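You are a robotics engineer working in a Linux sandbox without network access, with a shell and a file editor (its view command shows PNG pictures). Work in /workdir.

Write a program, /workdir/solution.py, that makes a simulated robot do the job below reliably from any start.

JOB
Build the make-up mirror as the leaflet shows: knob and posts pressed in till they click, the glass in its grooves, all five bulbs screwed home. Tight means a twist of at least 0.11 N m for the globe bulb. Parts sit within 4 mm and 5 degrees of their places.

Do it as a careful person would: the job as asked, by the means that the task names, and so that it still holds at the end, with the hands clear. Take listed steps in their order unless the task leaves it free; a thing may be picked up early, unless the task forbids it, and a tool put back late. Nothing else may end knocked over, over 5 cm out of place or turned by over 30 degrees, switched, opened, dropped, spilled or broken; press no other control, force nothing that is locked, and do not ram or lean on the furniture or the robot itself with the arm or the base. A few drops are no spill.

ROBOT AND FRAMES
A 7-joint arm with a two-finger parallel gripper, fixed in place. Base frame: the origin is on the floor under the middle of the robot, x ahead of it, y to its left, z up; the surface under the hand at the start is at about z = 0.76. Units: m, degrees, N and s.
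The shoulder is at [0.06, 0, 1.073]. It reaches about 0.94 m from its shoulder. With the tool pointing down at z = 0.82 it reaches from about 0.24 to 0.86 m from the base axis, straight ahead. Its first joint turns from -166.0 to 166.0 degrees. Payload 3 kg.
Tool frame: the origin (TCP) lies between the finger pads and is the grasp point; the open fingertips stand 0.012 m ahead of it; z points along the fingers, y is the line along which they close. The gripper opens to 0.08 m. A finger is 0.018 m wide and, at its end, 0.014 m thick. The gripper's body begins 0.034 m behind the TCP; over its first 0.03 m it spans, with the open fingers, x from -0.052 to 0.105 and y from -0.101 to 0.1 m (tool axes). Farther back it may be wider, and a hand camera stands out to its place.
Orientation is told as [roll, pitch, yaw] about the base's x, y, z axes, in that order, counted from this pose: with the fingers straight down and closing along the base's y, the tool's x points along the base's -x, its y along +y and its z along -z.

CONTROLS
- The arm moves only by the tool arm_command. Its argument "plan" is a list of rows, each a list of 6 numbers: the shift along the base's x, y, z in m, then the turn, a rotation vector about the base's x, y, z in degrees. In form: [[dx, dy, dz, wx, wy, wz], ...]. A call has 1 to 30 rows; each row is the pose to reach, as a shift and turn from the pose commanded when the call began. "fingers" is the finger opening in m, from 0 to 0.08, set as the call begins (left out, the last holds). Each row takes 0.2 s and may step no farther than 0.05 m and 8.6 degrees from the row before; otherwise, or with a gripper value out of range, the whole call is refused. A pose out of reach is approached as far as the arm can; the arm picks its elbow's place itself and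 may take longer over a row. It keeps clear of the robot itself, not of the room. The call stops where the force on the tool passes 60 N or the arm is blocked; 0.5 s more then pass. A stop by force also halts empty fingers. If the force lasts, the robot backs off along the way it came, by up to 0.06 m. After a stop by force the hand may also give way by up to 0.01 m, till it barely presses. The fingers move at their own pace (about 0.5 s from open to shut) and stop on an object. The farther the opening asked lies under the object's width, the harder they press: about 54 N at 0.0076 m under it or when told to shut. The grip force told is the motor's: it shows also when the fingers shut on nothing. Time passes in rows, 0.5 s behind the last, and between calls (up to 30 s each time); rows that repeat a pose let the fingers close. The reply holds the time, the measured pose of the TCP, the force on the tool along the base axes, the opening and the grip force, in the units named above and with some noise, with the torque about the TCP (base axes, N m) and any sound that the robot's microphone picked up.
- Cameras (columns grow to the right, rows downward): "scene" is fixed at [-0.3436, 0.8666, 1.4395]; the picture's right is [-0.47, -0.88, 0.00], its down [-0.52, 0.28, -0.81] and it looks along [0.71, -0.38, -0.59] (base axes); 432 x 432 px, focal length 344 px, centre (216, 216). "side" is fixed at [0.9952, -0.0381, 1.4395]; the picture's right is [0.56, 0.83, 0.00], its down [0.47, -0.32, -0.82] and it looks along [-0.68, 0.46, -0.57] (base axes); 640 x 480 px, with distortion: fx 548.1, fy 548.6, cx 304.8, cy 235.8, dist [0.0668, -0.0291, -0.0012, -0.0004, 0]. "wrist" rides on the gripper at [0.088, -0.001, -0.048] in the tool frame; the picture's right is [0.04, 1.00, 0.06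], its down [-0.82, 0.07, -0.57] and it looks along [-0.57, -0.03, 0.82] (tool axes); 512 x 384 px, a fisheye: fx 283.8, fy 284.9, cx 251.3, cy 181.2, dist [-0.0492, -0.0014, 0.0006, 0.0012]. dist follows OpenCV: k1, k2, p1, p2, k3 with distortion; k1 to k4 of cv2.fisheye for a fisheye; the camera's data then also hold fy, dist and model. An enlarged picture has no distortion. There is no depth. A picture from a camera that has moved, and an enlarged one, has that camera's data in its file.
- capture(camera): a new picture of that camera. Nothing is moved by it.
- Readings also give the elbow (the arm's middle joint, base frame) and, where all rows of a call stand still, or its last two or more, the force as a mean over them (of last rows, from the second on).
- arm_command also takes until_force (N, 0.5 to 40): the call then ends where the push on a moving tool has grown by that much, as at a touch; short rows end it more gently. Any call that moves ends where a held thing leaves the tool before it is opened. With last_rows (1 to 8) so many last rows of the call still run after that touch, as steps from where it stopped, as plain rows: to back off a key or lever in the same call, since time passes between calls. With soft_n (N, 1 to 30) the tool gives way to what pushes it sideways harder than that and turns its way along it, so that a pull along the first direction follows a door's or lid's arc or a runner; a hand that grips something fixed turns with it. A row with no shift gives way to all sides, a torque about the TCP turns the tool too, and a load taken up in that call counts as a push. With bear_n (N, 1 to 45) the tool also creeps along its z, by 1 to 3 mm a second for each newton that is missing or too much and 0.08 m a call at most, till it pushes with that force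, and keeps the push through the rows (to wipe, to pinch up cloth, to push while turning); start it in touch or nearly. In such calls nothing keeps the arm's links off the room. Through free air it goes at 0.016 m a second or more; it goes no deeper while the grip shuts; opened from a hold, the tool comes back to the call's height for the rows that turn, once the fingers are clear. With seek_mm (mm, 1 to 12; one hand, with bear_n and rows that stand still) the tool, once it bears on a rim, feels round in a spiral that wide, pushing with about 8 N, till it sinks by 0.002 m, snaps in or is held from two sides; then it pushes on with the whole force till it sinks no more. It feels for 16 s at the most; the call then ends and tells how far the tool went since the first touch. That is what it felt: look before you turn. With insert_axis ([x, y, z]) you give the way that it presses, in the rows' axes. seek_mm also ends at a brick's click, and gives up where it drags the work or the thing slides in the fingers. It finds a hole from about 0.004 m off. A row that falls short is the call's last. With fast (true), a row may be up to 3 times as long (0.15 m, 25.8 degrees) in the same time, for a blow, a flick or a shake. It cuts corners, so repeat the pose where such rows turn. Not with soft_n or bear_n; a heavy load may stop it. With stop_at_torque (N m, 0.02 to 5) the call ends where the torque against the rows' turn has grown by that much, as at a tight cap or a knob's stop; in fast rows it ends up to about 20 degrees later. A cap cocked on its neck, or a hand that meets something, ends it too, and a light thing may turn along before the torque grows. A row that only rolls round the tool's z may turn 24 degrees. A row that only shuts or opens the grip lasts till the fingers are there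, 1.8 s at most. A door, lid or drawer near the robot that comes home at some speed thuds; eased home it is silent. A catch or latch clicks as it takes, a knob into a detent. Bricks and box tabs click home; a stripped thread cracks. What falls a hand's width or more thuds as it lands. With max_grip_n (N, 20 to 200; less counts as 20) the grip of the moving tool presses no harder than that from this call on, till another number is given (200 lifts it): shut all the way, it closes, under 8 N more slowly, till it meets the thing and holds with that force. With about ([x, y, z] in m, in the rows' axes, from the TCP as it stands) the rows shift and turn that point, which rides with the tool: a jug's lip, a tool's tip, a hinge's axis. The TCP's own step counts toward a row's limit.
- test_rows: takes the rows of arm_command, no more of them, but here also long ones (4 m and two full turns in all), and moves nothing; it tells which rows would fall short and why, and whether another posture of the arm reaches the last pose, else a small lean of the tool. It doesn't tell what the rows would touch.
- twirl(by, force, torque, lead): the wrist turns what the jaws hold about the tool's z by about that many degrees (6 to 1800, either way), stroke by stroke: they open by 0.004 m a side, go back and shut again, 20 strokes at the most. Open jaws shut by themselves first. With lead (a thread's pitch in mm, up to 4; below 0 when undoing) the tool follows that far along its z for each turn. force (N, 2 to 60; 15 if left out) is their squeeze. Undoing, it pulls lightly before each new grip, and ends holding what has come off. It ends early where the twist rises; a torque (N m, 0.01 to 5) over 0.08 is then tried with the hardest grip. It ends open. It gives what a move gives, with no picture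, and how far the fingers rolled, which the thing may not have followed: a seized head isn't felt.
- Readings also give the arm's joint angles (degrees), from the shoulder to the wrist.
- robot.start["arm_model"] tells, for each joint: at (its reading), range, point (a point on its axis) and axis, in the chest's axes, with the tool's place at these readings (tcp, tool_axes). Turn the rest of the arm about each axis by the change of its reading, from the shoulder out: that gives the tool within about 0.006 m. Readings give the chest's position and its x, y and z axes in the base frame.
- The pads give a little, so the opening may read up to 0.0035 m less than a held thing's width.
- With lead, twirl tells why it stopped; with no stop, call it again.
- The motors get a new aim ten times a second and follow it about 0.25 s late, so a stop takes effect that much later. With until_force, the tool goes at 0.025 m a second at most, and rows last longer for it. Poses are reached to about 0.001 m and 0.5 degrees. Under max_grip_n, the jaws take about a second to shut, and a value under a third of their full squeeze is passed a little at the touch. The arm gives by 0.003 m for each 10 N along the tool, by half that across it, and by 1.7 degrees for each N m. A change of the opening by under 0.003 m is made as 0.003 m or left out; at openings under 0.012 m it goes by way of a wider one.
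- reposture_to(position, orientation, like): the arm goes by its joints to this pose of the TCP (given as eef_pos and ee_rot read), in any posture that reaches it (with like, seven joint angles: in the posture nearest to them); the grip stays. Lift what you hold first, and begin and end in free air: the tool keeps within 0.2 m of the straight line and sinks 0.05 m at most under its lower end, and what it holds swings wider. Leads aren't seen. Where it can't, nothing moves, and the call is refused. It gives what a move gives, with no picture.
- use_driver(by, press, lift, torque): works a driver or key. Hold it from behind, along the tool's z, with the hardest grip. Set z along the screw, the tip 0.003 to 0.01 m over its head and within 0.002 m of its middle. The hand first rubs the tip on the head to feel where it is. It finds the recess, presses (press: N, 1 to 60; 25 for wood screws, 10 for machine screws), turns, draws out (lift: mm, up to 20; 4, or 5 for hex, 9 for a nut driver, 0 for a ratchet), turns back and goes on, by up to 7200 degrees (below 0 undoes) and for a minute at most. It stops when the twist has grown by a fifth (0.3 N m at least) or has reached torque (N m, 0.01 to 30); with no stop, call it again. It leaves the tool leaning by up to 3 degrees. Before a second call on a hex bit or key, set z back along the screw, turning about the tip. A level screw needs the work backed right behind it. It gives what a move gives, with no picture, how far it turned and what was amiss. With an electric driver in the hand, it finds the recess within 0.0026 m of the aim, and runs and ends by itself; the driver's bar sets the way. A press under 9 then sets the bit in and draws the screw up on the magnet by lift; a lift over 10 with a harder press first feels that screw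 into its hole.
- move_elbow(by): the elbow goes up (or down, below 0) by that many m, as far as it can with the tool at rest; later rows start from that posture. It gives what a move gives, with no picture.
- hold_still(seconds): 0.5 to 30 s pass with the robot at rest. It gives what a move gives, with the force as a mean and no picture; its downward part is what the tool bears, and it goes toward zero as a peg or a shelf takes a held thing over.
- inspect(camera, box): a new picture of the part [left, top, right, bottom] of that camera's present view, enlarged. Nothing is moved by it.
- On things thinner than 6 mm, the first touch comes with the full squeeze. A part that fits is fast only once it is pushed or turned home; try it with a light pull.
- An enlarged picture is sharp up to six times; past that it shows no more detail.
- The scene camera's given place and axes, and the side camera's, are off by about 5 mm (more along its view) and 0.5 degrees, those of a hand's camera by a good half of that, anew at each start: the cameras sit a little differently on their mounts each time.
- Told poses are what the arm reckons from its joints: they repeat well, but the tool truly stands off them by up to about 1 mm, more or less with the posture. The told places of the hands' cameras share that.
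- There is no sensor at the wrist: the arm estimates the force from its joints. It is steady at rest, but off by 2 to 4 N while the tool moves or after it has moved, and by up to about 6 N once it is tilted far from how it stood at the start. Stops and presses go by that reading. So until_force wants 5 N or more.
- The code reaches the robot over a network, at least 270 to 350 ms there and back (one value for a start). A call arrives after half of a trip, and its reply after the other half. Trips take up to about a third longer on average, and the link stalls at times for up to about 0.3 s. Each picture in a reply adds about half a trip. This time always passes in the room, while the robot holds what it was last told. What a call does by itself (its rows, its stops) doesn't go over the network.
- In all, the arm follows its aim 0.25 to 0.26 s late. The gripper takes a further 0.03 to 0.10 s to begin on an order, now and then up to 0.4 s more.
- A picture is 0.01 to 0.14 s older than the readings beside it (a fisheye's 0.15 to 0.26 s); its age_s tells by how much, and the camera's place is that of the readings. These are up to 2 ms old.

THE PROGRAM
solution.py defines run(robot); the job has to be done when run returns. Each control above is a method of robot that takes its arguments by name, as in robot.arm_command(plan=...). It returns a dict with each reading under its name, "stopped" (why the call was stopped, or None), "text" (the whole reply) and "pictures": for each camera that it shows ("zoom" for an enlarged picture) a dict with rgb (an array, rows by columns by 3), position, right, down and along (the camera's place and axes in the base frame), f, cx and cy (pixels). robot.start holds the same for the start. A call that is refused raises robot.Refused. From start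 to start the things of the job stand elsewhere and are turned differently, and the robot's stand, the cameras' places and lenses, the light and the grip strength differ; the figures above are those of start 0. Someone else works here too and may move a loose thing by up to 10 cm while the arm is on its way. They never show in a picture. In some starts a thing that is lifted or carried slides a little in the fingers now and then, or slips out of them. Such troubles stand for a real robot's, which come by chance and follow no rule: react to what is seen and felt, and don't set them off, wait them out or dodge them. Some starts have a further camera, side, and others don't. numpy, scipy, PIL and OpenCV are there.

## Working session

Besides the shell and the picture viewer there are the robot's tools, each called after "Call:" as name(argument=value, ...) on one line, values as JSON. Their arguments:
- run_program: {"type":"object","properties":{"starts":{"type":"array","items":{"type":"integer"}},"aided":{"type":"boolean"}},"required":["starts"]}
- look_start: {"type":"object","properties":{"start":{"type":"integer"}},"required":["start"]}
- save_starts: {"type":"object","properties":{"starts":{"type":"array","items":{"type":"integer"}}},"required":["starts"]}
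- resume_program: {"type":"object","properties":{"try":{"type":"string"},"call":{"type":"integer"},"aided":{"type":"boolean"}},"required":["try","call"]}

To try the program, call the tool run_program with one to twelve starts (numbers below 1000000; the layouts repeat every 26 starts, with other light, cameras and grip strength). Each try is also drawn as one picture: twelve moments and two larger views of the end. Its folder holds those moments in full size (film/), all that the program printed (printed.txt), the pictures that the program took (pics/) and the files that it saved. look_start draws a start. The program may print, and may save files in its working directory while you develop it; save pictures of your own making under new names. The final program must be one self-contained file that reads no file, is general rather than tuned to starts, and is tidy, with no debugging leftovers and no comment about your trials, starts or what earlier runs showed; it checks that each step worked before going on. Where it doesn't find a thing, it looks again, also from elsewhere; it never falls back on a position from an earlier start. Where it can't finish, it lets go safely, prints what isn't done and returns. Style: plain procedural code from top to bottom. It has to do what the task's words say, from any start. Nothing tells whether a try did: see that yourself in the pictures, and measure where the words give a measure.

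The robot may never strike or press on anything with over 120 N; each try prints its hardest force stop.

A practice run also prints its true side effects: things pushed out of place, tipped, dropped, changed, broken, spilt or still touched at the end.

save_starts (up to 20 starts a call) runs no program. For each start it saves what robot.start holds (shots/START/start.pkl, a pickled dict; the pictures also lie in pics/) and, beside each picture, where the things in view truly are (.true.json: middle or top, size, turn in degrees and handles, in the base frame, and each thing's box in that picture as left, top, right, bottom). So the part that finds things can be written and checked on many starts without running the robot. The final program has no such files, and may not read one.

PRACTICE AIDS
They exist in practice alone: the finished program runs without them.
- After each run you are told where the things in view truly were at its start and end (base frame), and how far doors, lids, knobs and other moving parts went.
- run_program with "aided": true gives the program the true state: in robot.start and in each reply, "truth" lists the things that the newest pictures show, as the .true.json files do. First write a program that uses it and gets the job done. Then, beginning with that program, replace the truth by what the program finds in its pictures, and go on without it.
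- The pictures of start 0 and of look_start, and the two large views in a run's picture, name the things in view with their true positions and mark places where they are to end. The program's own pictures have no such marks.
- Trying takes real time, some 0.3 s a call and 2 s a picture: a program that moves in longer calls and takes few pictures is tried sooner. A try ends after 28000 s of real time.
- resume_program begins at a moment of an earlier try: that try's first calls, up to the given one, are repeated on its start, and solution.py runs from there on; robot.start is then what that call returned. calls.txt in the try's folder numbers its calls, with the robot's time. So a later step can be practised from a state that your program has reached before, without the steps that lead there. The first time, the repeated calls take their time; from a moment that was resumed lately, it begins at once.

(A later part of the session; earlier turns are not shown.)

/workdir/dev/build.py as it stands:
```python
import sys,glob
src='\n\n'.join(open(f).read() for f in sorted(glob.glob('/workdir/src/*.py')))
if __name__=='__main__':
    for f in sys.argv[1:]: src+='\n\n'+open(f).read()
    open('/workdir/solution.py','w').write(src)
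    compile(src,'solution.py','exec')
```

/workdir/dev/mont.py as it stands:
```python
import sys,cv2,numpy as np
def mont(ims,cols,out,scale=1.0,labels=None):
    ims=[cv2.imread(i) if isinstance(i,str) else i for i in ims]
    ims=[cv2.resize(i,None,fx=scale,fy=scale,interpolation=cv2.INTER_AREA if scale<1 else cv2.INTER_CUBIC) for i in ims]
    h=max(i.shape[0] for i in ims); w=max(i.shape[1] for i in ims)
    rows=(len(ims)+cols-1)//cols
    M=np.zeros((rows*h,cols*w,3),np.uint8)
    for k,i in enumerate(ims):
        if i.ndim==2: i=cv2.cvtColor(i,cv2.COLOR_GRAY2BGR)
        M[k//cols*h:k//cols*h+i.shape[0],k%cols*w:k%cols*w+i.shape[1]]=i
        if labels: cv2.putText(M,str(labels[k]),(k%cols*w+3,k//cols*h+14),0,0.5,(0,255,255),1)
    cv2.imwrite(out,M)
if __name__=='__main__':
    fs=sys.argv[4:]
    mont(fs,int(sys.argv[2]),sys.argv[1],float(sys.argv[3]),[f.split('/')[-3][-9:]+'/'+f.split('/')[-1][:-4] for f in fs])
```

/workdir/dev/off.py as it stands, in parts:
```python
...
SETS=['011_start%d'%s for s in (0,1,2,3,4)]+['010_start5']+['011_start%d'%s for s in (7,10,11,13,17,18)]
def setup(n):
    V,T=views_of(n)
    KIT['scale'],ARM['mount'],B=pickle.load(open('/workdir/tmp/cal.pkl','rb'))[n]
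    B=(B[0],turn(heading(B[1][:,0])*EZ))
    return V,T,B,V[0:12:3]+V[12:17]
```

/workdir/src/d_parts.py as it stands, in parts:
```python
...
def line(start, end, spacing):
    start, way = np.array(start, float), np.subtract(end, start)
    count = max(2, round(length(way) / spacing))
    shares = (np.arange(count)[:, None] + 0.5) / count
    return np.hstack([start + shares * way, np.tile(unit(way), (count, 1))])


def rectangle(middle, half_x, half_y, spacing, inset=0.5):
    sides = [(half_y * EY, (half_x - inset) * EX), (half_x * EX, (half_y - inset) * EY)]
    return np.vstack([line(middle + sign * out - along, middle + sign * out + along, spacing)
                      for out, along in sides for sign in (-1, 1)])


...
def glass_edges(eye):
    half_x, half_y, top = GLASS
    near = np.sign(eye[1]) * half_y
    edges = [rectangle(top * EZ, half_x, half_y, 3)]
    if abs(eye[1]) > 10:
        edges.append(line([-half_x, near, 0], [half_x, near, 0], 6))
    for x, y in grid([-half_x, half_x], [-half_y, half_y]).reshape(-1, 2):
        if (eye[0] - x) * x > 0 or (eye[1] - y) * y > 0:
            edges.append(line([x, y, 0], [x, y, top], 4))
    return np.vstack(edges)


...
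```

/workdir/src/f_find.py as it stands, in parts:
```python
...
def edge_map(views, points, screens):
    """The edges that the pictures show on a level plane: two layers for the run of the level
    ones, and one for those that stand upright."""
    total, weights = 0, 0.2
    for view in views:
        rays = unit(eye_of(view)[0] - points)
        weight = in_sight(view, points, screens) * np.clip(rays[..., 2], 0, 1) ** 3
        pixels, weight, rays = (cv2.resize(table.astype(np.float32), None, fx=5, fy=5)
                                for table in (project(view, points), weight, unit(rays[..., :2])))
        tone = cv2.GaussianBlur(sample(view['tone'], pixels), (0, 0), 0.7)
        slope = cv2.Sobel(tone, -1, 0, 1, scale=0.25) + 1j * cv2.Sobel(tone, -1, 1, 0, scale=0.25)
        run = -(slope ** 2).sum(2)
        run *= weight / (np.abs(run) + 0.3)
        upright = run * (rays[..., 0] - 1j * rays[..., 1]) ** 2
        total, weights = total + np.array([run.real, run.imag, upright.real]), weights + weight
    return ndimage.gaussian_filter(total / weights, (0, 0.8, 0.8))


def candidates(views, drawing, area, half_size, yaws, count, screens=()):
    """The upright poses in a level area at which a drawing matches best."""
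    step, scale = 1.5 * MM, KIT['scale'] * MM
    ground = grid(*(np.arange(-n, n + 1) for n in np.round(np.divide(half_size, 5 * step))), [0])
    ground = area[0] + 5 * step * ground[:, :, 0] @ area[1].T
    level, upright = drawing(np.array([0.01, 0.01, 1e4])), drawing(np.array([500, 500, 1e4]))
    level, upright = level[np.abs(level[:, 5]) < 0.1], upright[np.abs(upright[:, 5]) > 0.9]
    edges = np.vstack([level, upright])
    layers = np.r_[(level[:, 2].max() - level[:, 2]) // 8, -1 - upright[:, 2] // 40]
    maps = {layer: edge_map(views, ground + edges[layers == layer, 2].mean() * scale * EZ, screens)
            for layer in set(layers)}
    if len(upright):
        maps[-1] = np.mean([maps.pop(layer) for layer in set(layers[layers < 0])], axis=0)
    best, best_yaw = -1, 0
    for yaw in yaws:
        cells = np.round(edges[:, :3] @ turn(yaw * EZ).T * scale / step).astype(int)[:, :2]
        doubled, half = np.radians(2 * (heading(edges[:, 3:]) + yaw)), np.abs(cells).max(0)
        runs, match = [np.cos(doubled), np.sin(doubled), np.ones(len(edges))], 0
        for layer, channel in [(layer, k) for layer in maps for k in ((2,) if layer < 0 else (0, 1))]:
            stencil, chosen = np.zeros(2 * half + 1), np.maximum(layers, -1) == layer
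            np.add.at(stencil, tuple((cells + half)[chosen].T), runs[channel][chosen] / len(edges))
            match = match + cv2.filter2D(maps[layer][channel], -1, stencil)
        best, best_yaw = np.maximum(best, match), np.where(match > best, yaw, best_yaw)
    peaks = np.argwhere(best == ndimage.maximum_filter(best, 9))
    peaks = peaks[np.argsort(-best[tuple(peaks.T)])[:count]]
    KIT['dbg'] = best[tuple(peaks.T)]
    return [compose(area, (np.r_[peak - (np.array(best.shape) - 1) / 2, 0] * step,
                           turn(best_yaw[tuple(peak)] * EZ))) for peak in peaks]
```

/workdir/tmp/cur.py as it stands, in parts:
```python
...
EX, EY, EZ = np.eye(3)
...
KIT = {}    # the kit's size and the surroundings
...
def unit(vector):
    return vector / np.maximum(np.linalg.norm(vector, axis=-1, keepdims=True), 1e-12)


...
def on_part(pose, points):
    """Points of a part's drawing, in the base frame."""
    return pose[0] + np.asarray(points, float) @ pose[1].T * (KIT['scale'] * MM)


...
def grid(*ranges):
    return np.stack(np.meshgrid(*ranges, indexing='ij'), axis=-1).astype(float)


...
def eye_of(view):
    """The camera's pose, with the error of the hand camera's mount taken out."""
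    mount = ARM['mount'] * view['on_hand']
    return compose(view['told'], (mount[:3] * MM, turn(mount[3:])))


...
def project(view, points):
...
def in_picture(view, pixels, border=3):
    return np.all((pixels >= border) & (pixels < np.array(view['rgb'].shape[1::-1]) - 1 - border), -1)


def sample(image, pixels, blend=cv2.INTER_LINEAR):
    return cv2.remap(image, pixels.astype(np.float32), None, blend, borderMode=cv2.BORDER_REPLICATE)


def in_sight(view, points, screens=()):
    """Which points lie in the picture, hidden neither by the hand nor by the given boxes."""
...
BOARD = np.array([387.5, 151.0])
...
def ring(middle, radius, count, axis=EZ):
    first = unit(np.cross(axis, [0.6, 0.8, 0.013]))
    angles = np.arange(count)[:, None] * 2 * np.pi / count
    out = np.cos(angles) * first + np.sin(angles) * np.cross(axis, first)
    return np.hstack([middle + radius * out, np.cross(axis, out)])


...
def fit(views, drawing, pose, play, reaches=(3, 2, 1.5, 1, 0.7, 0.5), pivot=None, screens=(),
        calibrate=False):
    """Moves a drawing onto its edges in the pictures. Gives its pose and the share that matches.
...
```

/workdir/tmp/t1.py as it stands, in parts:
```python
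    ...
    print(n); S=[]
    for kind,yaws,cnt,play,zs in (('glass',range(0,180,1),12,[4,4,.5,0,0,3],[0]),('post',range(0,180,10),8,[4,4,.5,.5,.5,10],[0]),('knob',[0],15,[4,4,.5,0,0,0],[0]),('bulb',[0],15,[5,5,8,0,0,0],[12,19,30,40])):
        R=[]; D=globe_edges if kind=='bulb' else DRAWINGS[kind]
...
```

```bash
cd /workdir && python - <<'EOF'
p='/workdir/src/f_find.py'; s=open(p).read()
s=s.replace('''        rays = unit(eye_of(view)[0] - points)
        weight = in_sight(view, points, screens) * np.clip(rays[..., 2], 0, 1) ** 3
        pixels, weight, rays = (cv2.resize(table.astype(np.float32), None, fx=5, fy=5)
                                for table in (project(view, points), weight, unit(rays[..., :2])))
''','''        steep = unit(eye_of(view)[0] - points)[..., 2]
        tables = (project(view, points), in_sight(view, points, screens) * np.clip(steep, 0, 1) ** 2,
                  unit(np.dstack(np.gradient(steep))))
        pixels, weight, rays = (cv2.resize(table.astype(np.float32), None, fx=5, fy=5) for table in tables)
''')
open(p,'w').write(s)
EOF
sed -i "s/,('bulb',\[0\],15,\[5,5,8,0,0,0\],\[12,19,30,40\])//" tmp/t1.py
export OMP_NUM_THREADS=1; (python tmp/t1.py 0 > tmp/o0 2>&1 & python tmp/t1.py 1 >tmp/o1 2>&1; wait); cat tmp/o0 tmp/o1 | tr -d "'," | tr -s ' \n' ' ' | sed 's/01[01]_/\n/g'
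```

```text
start0 glass true [0.69/0.56] false [0.29/0.55/182 0.29/0.56/193] post true [0.69/0.46 0.64/0.43] false [0.26/0.29/67 0.24/0.26/134] knob true [0.80/0.65] false [0.45/0.28/320 0.43/0.42/429] 11 
start2 glass true [0.73/0.51] false [0.30/0.48/320 0.29/0.50/270] post true [0.72/0.49 0.68/0.48] false [] knob true [0.81/0.63] false [0.46/0.27/348 0.44/0.32/429] 10 
start4 glass true [] false [0.24/0.57/386 0.23/0.62/437] WRONG post true [0.54/0.42 0.51/0.41] false [0.15/0.26/80 0.13/0.27/68] knob true [0.60/0.53] false [0.41/0.32/405 0.33/0.30/548] 11 
start7 glass true [0.77/0.63] false [0.26/0.47/198 0.24/0.52/274] post true [0.78/0.47 0.68/0.46] false [] knob true [0.81/0.67] false [0.51/0.26/535 0.47/0.34/339] 11 
start11 glass true [0.74/0.58] false [0.30/0.55/378 0.29/0.54/255] post true [0.73/0.50 0.71/0.46] false [] knob true [0.72/0.65] false [0.55/0.27/347 0.44/0.35/678] 11 
start17 glass true [0.70/0.56] false [0.27/0.50/412 0.26/0.48/445] post true [0.69/0.41 0.66/0.42] false [0.25/0.24/363] knob true [0.77/0.57] false [0.43/0.27/385 0.42/0.38/280] 11 
start1 glass true [0.71/0.61] false [0.26/0.51/281 0.26/0.50/541] post true [0.66/0.45 0.65/0.42] false [0.18/0.25/68] knob true [0.75/0.53] false [0.45/0.29/252 0.42/0.34/257] 11 
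start3 glass true [] false [0.28/0.58/488 0.27/0.61/404] WRONG post true [0.59/0.44 0.57/0.44] false [0.26/0.25/76 0.16/0.26/61] knob true [0.73/0.58] false [0.38/0.27/365 0.34/0.37/301] 10 
start5 glass true [0.76/0.55] false [0.31/0.45/293 0.28/0.49/431] post true [0.69/0.46 0.66/0.44] false [0.22/0.23/412 0.20/0.23/61] knob true [0.80/0.57] false [0.53/0.30/478 0.45/0.31/477] 11 
start10 glass true [0.72/0.53] false [0.24/0.44/266 0.23/0.48/236] post true [0.73/0.49 0.66/0.46] false [] knob true [0.64/0.56] false [0.50/0.27/490 0.49/0.25/449] 11 
start13 glass true [0.70/0.59] false [0.31/0.48/490 0.31/0.44/465] post true [0.71/0.48 0.62/0.46] false [0.22/0.23/234] knob true [0.77/0.58] false [0.52/0.26/387 0.44/0.34/536] 11 
start18 glass true [0.73/0.54] false [0.28/0.46/208 0.25/0.47/213] post true [0.72/0.48 0.70/0.46] false [0.29/0.25/163] knob true [0.72/0.64] false [0.48/0.27/507 0.47/0.37/444] 11 
```

```bash
cd /workdir && python - <<'EOF'
p='/workdir/src/f_find.py'; s=open(p).read()
s=s.replace("total, weights = 0, 0.2","total, weights = 0, 0.7")
open(p,'w').write(s)
p='/workdir/src/d_parts.py'; s=open(p).read()
s=s.replace('''    edges = [rectangle(top * EZ, half_x, half_y, 3)]
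    if abs(eye[1]) > 10:
        edges.append(line([-half_x, near, 0], [half_x, near, 0], 6))
''','''    edges = [rectangle(top * EZ, half_x, half_y, 4), line([-half_x, near, 0], [half_x, near, 0], 4)]
''')
open(p,'w').write(s)
EOF
export OMP_NUM_THREADS=1; (python tmp/t1.py 0 > tmp/o0 2>&1 & python tmp/t1.py 1 >tmp/o1 2>&1; wait); cat tmp/o0 tmp/o1 | tr -d "'," | tr -s ' \n' ' ' | sed 's/01[01]_/\n/g' | cut -c1-200
```

```text
start0 glass true [] false [0.34/0.56/224 0.33/0.55/243] WRONG post true [0.69/0.40 0.64/0.37] false [0.24/0.22/135 0.21/0.22/63] knob true [0.80/0.58] false [0.45/0.24/320 0.43/0.37/429] 15 
start2 glass true [0.74/0.39] false [0.31/0.38/320 0.29/0.39/400] post true [0.72/0.43 0.68/0.42] false [] knob true [0.81/0.57] false [0.44/0.23/429 0.43/0.29/397] 16 
start4 glass true [] false [0.25/0.56/417 0.24/0.55/389] WRONG post true [0.54/0.36 0.51/0.35] false [0.15/0.23/80 0.11/0.23/66] knob true [0.60/0.47] false [0.41/0.27/405 0.31/0.32/555] 15 
start7 glass true [0.78/0.45] false [0.26/0.42/296 0.26/0.41/264] post true [0.78/0.41 0.68/0.39] false [] knob true [0.81/0.61] false [0.51/0.19/535 0.47/0.30/339] 14 
start11 glass true [] false [0.30/0.48/255 0.30/0.50/378] WRONG post true [0.73/0.44 0.71/0.40] false [] knob true [0.37/0.29] false [0.44/0.32/678 0.43/0.28/450] WRONG 15 
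start17 glass true [] false [0.28/0.48/412 0.27/0.44/443] WRONG post true [0.69/0.36 0.66/0.36] false [] knob true [0.77/0.50] false [0.53/0.20/242 0.43/0.23/385] 15 
start1 glass true [] false [0.27/0.48/248 0.27/0.50/267] WRONG post true [0.66/0.40 0.65/0.36] false [0.18/0.22/68] knob true [0.75/0.48] false [0.45/0.25/252 0.42/0.31/257] 15 
start3 glass true [] false [0.28/0.56/252 0.28/0.56/272] WRONG post true [0.59/0.38 0.57/0.39] false [0.19/0.23/63] knob true [0.73/0.52] false [0.38/0.23/365 0.34/0.34/301] 16 
start5 glass true [0.76/0.42] false [0.32/0.41/282 0.29/0.46/431] post true [0.69/0.40 0.66/0.38] false [0.20/0.19/60] knob true [0.80/0.45] false [0.45/0.27/477 0.41/0.36/401] 15 
start10 glass true [0.72/0.38] false [0.25/0.40/392 0.24/0.41/283] post true [0.73/0.44 0.66/0.40] false [0.28/0.22/161] knob true [0.64/0.45] false [0.48/0.23/494 0.46/0.33/643] 15 
start13 glass true [0.71/0.46] false [0.31/0.47/382 0.31/0.41/490] post true [0.71/0.42 0.62/0.40] false [0.28/0.19/320] knob true [0.77/0.52] false [0.52/0.22/387 0.44/0.30/536] 15 
start18 glass true [] false [0.30/0.43/209 0.27/0.45/239] WRONG post true [0.72/0.42 0.70/0.40] false [0.29/0.22/163] knob true [0.27/0.25] false [0.47/0.33/444 0.47/0.34/682] WRONG 15 
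```

```bash
cd /workdir && python - <<'EOF'
p='/workdir/src/f_find.py'; s=open(p).read()
s=s.replace('''    edges = np.vstack([level, upright])
''','''    # An edge that runs on beyond the part's ends belongs to something else and counts against it.
    beyond = np.ptp(level[:, 0]) * np.eye(6)[0]
    votes = np.r_[np.repeat([-0.5, 1, -0.5], len(level)), np.ones(len(upright))]
    level = np.vstack([level - beyond, level, level + beyond])
    edges = np.vstack([level, upright])
''')
s=s.replace("runs, match = [np.cos(doubled), np.sin(doubled), np.ones(len(edges))], 0","runs, match = [votes * np.cos(doubled), votes * np.sin(doubled), votes], 0")
s=s.replace("runs[channel][chosen] / len(edges))","runs[channel][chosen])")
s=s.replace("KIT['dbg'] = best[tuple(peaks.T)]","KIT['dbg'] = best[tuple(peaks.T)]/(votes>0).sum()")
open(p,'w').write(s)
p='/workdir/src/d_parts.py'; s=open(p).read()
s=s.replace('''    edges = [rectangle(top * EZ, half_x, half_y, 4), line([-half_x, near, 0], [half_x, near, 0], 4)]
''','''    edges = [rectangle(top * EZ, half_x, half_y, 4)]
    if abs(eye[1]) > 10:
        edges.append(line([-half_x, near, 0], [half_x, near, 0], 6))
''')
open(p,'w').write(s)
EOF
export OMP_NUM_THREADS=1; (python tmp/t1.py 0 > tmp/o0 2>&1 & python tmp/t1.py 1 >tmp/o1 2>&1; wait); cat tmp/o0 tmp/o1 | tr -d "'," | tr -s ' \n' ' ' | sed 's/01[01]_/\n/g' | cut -c1-200
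```

```text
start0 glass true [0.68/0.46] false [0.29/0.37/182 0.26/0.38/257] post true [0.69/0.37 0.64/0.37] false [0.22/0.28/79 0.19/0.28/123] knob true [0.80/0.60] false [0.43/0.39/429 0.38/0.38/261] 11 
start2 glass true [0.73/0.42] false [0.27/0.34/270 0.26/0.34/290] post true [0.72/0.41 0.68/0.40] false [0.26/0.25/25 0.24/0.22/139] knob true [0.81/0.57] false [0.46/0.31/348 0.44/0.24/429] 11 
start4 glass true [0.54/0.41] false [0.21/0.39/388 0.20/0.40/548] post true [0.54/0.32 0.51/0.34] false [0.20/0.23/25 0.15/0.24/155] knob true [0.60/0.47] false [0.41/0.31/405 0.31/0.26/559] 11 
start7 glass true [0.77/0.51] false [0.24/0.35/278 0.24/0.32/193] post true [0.78/0.36 0.68/0.35] false [0.27/0.27/25 0.25/0.23/25] knob true [0.81/0.59] false [0.47/0.32/339 0.45/0.32/166] 12 
start11 glass true [0.74/0.51] false [0.28/0.37/288 0.28/0.36/255] post true [0.73/0.42 0.71/0.37] false [] knob true [0.72/0.48] false [0.46/0.29/476 0.44/0.33/678] 12 
start17 glass true [0.70/0.45] false [0.29/0.31/426 0.29/0.31/97] post true [0.69/0.33 0.66/0.37] false [0.22/0.22/164 0.13/0.22/185] knob true [0.77/0.48] false [0.44/0.21/236 0.43/0.29/385] 12 
start1 glass true [0.71/0.51] false [0.28/0.35/89 0.26/0.34/297] post true [0.66/0.37 0.65/0.35] false [0.20/0.23/64] knob true [0.75/0.47] false [0.42/0.33/257 0.42/0.36/313] 11 
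start3 glass true [0.55/0.40] false [0.27/0.40/404 0.27/0.41/488] post true [0.59/0.37 0.57/0.36] false [0.19/0.25/175 0.18/0.26/68] knob true [0.73/0.51] false [0.40/0.24/154 0.37/0.31/366] 11 
start5 glass true [0.75/0.46] false [0.27/0.31/555 0.25/0.29/381] post true [0.69/0.35 0.66/0.35] false [0.20/0.21/61 0.19/0.21/157] knob true [0.80/0.44] false [0.45/0.32/477 0.41/0.36/401] 11 
start10 glass true [0.72/0.43] false [0.22/0.33/237 0.19/0.31/391] post true [0.73/0.40 0.66/0.39] false [0.28/0.28/161] knob true [0.64/0.42] false [0.50/0.30/490 0.46/0.36/643] 11 
start13 glass true [0.70/0.49] false [0.39/0.32/28 0.30/0.35/392] post true [0.71/0.38 0.62/0.39] false [0.21/0.21/158 0.16/0.21/69] knob true [0.77/0.53] false [0.54/0.28/387 0.44/0.33/536] 12 
start18 glass true [0.73/0.45] false [0.29/0.32/411 0.28/0.32/207] post true [0.72/0.39 0.70/0.38] false [0.30/0.26/24 0.29/0.23/27] knob true [0.72/0.48] false [0.48/0.32/507 0.47/0.35/444] 12 
```

```bash
cd /workdir && cat >> src/f_find.py <<'EOF'


def surface_points(views):
    """Points on patterned surfaces, from pictures that were taken close to each other."""
    eye, axes = eye_of(views[0])
    spread = grid(np.linspace(-0.66, 0.66, 80), np.linspace(-0.86, 0.86, 104))[..., ::-1]
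    angle = np.linalg.norm(spread, axis=-1, keepdims=True)
    rays = np.dstack([spread * np.sinc(angle / np.pi), np.cos(angle)]) @ axes.T
    patterns = [view['tone'] - cv2.GaussianBlur(view['tone'], (0, 0), 4) for view in views]
    nearness, costs = np.linspace(0.05, 4.5, 110), []
    for near in nearness:
        first, *others = (sample(pattern, cv2.resize(project(view, eye + rays / near), None, fx=4, fy=4))
                          for view, pattern in zip(views, patterns))
        costs.append(cv2.blur(sum((other - first) ** 2 for other in others).sum(2), (8, 8))[2::4, 2::4])
    costs = np.array(costs)
    best = costs.argmin(0)
    rival = np.where(np.abs(np.arange(len(costs))[:, None, None] - best) > 4, costs, np.inf).min(0)
    sure = rival > 2 * costs.min(0) + 0.02
    agree = sum(np.roll(sure, step, (0, 1)) & (np.abs(np.roll(best, step, (0, 1)) - best) <= 1)
                for step in grid(range(-1, 2), range(-1, 2)).reshape(-1, 2).astype(int))
    return (eye + rays / nearness[best][..., None])[sure & (agree >= 4)]
EOF
cat > tmp/t3.py <<'EOF'
exec(open('/workdir/dev/off.py').read())
ims=[]
for n in ('011_start4','011_start2','011_start3','011_start11'):
    V,T,B,W=setup(n); t=time.time()
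    P=np.vstack([surface_points(V[i:i+3]) for i in (0,3,6,9)])
    L=(P-B[0])@B[1]*1000; print(len(L),time.time()-t)
    L=L[(L[:,2]>12)]
    im=np.zeros((520,900,3),np.uint8)
    cm=cv2.applyColorMap(np.arange(256,dtype=np.uint8)[None],cv2.COLORMAP_JET)[0]
    for p in L[np.argsort(L[:,2])]: cv2.circle(im,(int(420+p[0]*.7),int(330-p[1]*.7)),1,cm[int(min(255,p[2]+30))].tolist(),-1)
    ims.append(im)
mont(ims,2,'tmp/a.png',1.0)
EOF
python tmp/t3.py
```

```text
10743 2.444758176803589
10398 2.370973587036133
13599 2.575024127960205
12410 2.1159303188323975
```

View /workdir/tmp/a.png

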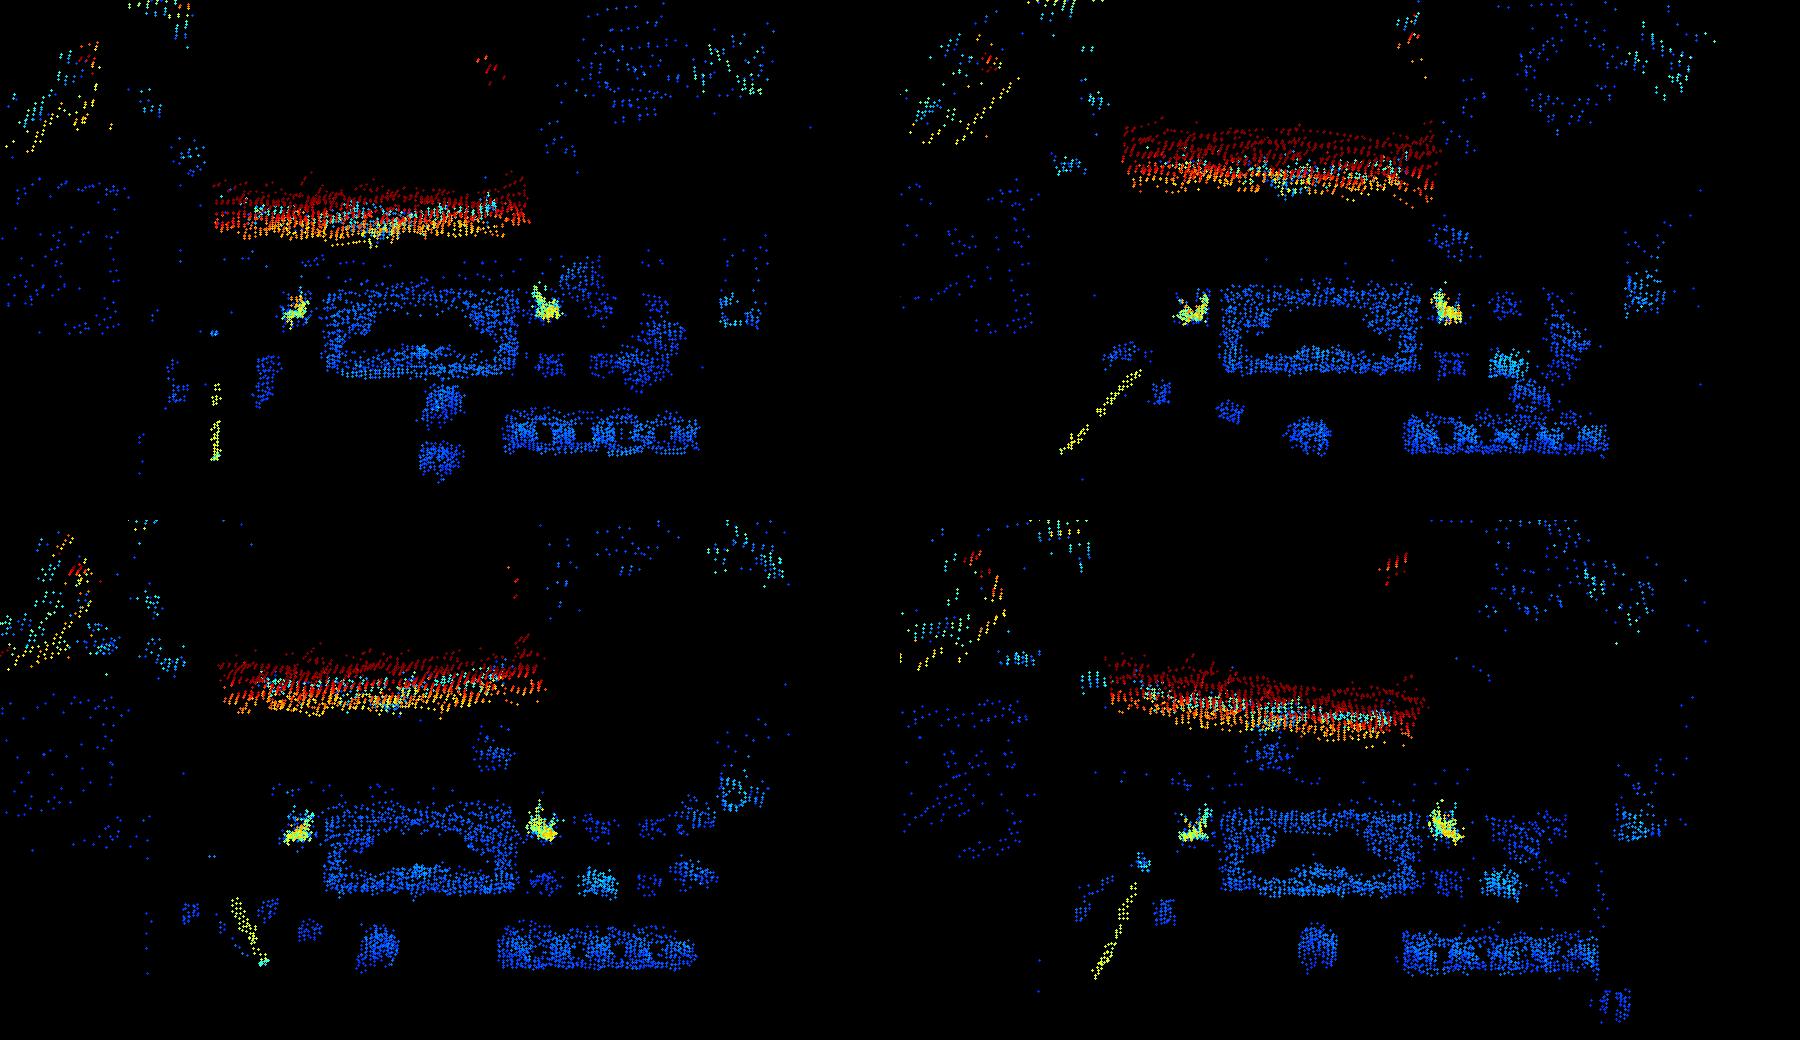

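```bash
cd /workdir && cat > tmp/t3.py <<'EOF'
exec(open('/workdir/dev/off.py').read())
acc={z:0 for z in (0,14.3,22)}
for n in SETS:
    V,T,B,W=setup(n); t=time.time()
    D=lambda eye: rectangle(0*EZ,*BOARD,8,25)
    b,q=fit(W,D,(on_part(B,[0,-48,0]),B[1]),[10,10,3,0,0,2],(6,4,3,2,1.5))
    o=[]
    for sx,sy in ((1,0),(-1,0),(0,1),(0,-1)):
        E=D(0); E=E[(E[:,0]*sx+E[:,1]*sy)>(387 if sx else 150)]
        p,_=fit(W,lambda e:E,b,[5*abs(sx),5*abs(sy),0,0,0,0],(4,3,2,1.5),pivot=b); o.append(((p[0]-b[0])@b[1])@[sx,sy,0]*1e3)
    H=lambda eye: np.vstack([rectangle(14.3*EZ,14.92,14.92,2),ring(14.3*EZ,8.13,20)])
    hs=[]
    for c in ((180,0),(255,0),(331,0),(255,74),(331,74)):
        p,_=fit(W,H,(on_part(b,[*c,0]),b[1]),[4,4,0,0,0,0],(4,3,2,1.5),pivot=b); hs+=list(((p[0]-b[0])@b[1])[:2]*1e3/KIT['scale'])
    print(n,'%.2f'%q,((b[0]-B[0])@B[1]*1e3/KIT['scale']).round(1),np.round(o,1),np.round(hs).astype(int))
    G=grid(np.arange(130,-100,-.5),np.arange(-400,400,.5),[0])[:,:,0][...,[1,0,2]]
    for z in acc:
        P=on_part(b,G+z*EZ); a=0;w=0
        for v in W[4:]:
            k=np.clip(unit(eye_of(v)[0]-P)[...,2:],0,1)**12*in_picture(v,project(v,P))[...,None]; a=a+k*sample(v['rgb'],project(v,P)); w=w+k
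        acc[z]=acc[z] if type(acc[z])==list else []; acc[z].append((a/(w+1e-9)).astype(np.uint8))
ims=[np.clip(np.median(acc[z],0)[...,::-1]*2.2,0,255).astype(np.uint8).copy() for z in (14.3,22)]
for im in ims:
    for x in range(-400,400,50): cv2.putText(im,'|%d'%x,((x+400)*2-2,455),0,.4,(0,255,255))
    for y in range(-100,130,50): cv2.putText(im,'-- %d'%y,(0,(130-y)*2+4),0,.4,(0,255,255))
mont(ims,1,'tmp/a.png',1.0)
EOF
python tmp/t3.py
```

```text
011_start0 0.72 [ -0.  -48.1  -1.8] [ 0. -0. -0. -0.] [180   0 256   0 331   0 256  71 331  71]
011_start1 0.75 [ -0.1 -48.3  -3.2] [0.  0.1 0.4 0.9] [180   1 256   0 331   0 256  72 331  71]
011_start2 0.85 [  0.  -47.6  -2.7] [-0.  -0.  -0.2 -0.2] [180   0 255   0 331   0 256  72 330  71]
011_start3 0.71 [ -0.1 -48.5  -3.9] [0.2 0.1 0.6 0.8] [180   0 256   2 331   0 255  72 332  71]
011_start4 0.71 [ -0.  -48.2  -4.3] [-0.9 -0.5  0.3  0.4] [180   0 254   1 332   0 253  71 331  71]
010_start5 0.78 [  0.3 -47.8  -2.6] [-0.4 -0.3 -0.2 -0.4] [179  -1 255   0 331  -1 255  72 331  71]
011_start7 0.79 [ -0.3 -47.8  -2.1] [0.7 0.5 0.  0. ] [180   0 256   0 331   0 256  74 331  71]
011_start10 0.77 [ -0.5 -47.3  -3.2] [ 0.7  0.6 -0.1 -0.1] [180   0 256   0 332  -1 256  72 332  72]
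011_start11 0.80 [ -0.  -47.8  -2.4] [ 0.1  0.1 -0.1 -0.3] [180   0 255   1 331   0 256  72 331  71]
011_start13 0.75 [  0.3 -48.   -3. ] [-0.2 -0.1 -0.   1.4] [179  -1 255   0 330  -1 254  72 332  71]
011_start17 0.82 [  0.  -47.6  -3.1] [ 0.1  0.1 -0.3 -0.3] [180  -1 256   0 331  -1 255  72 332  71]
011_start18 0.81 [ -0.1 -47.8  -2.4] [ 0.4  0.5 -0.  -0. ] [180   0 256   0 331   0 256  72 333  72]
```

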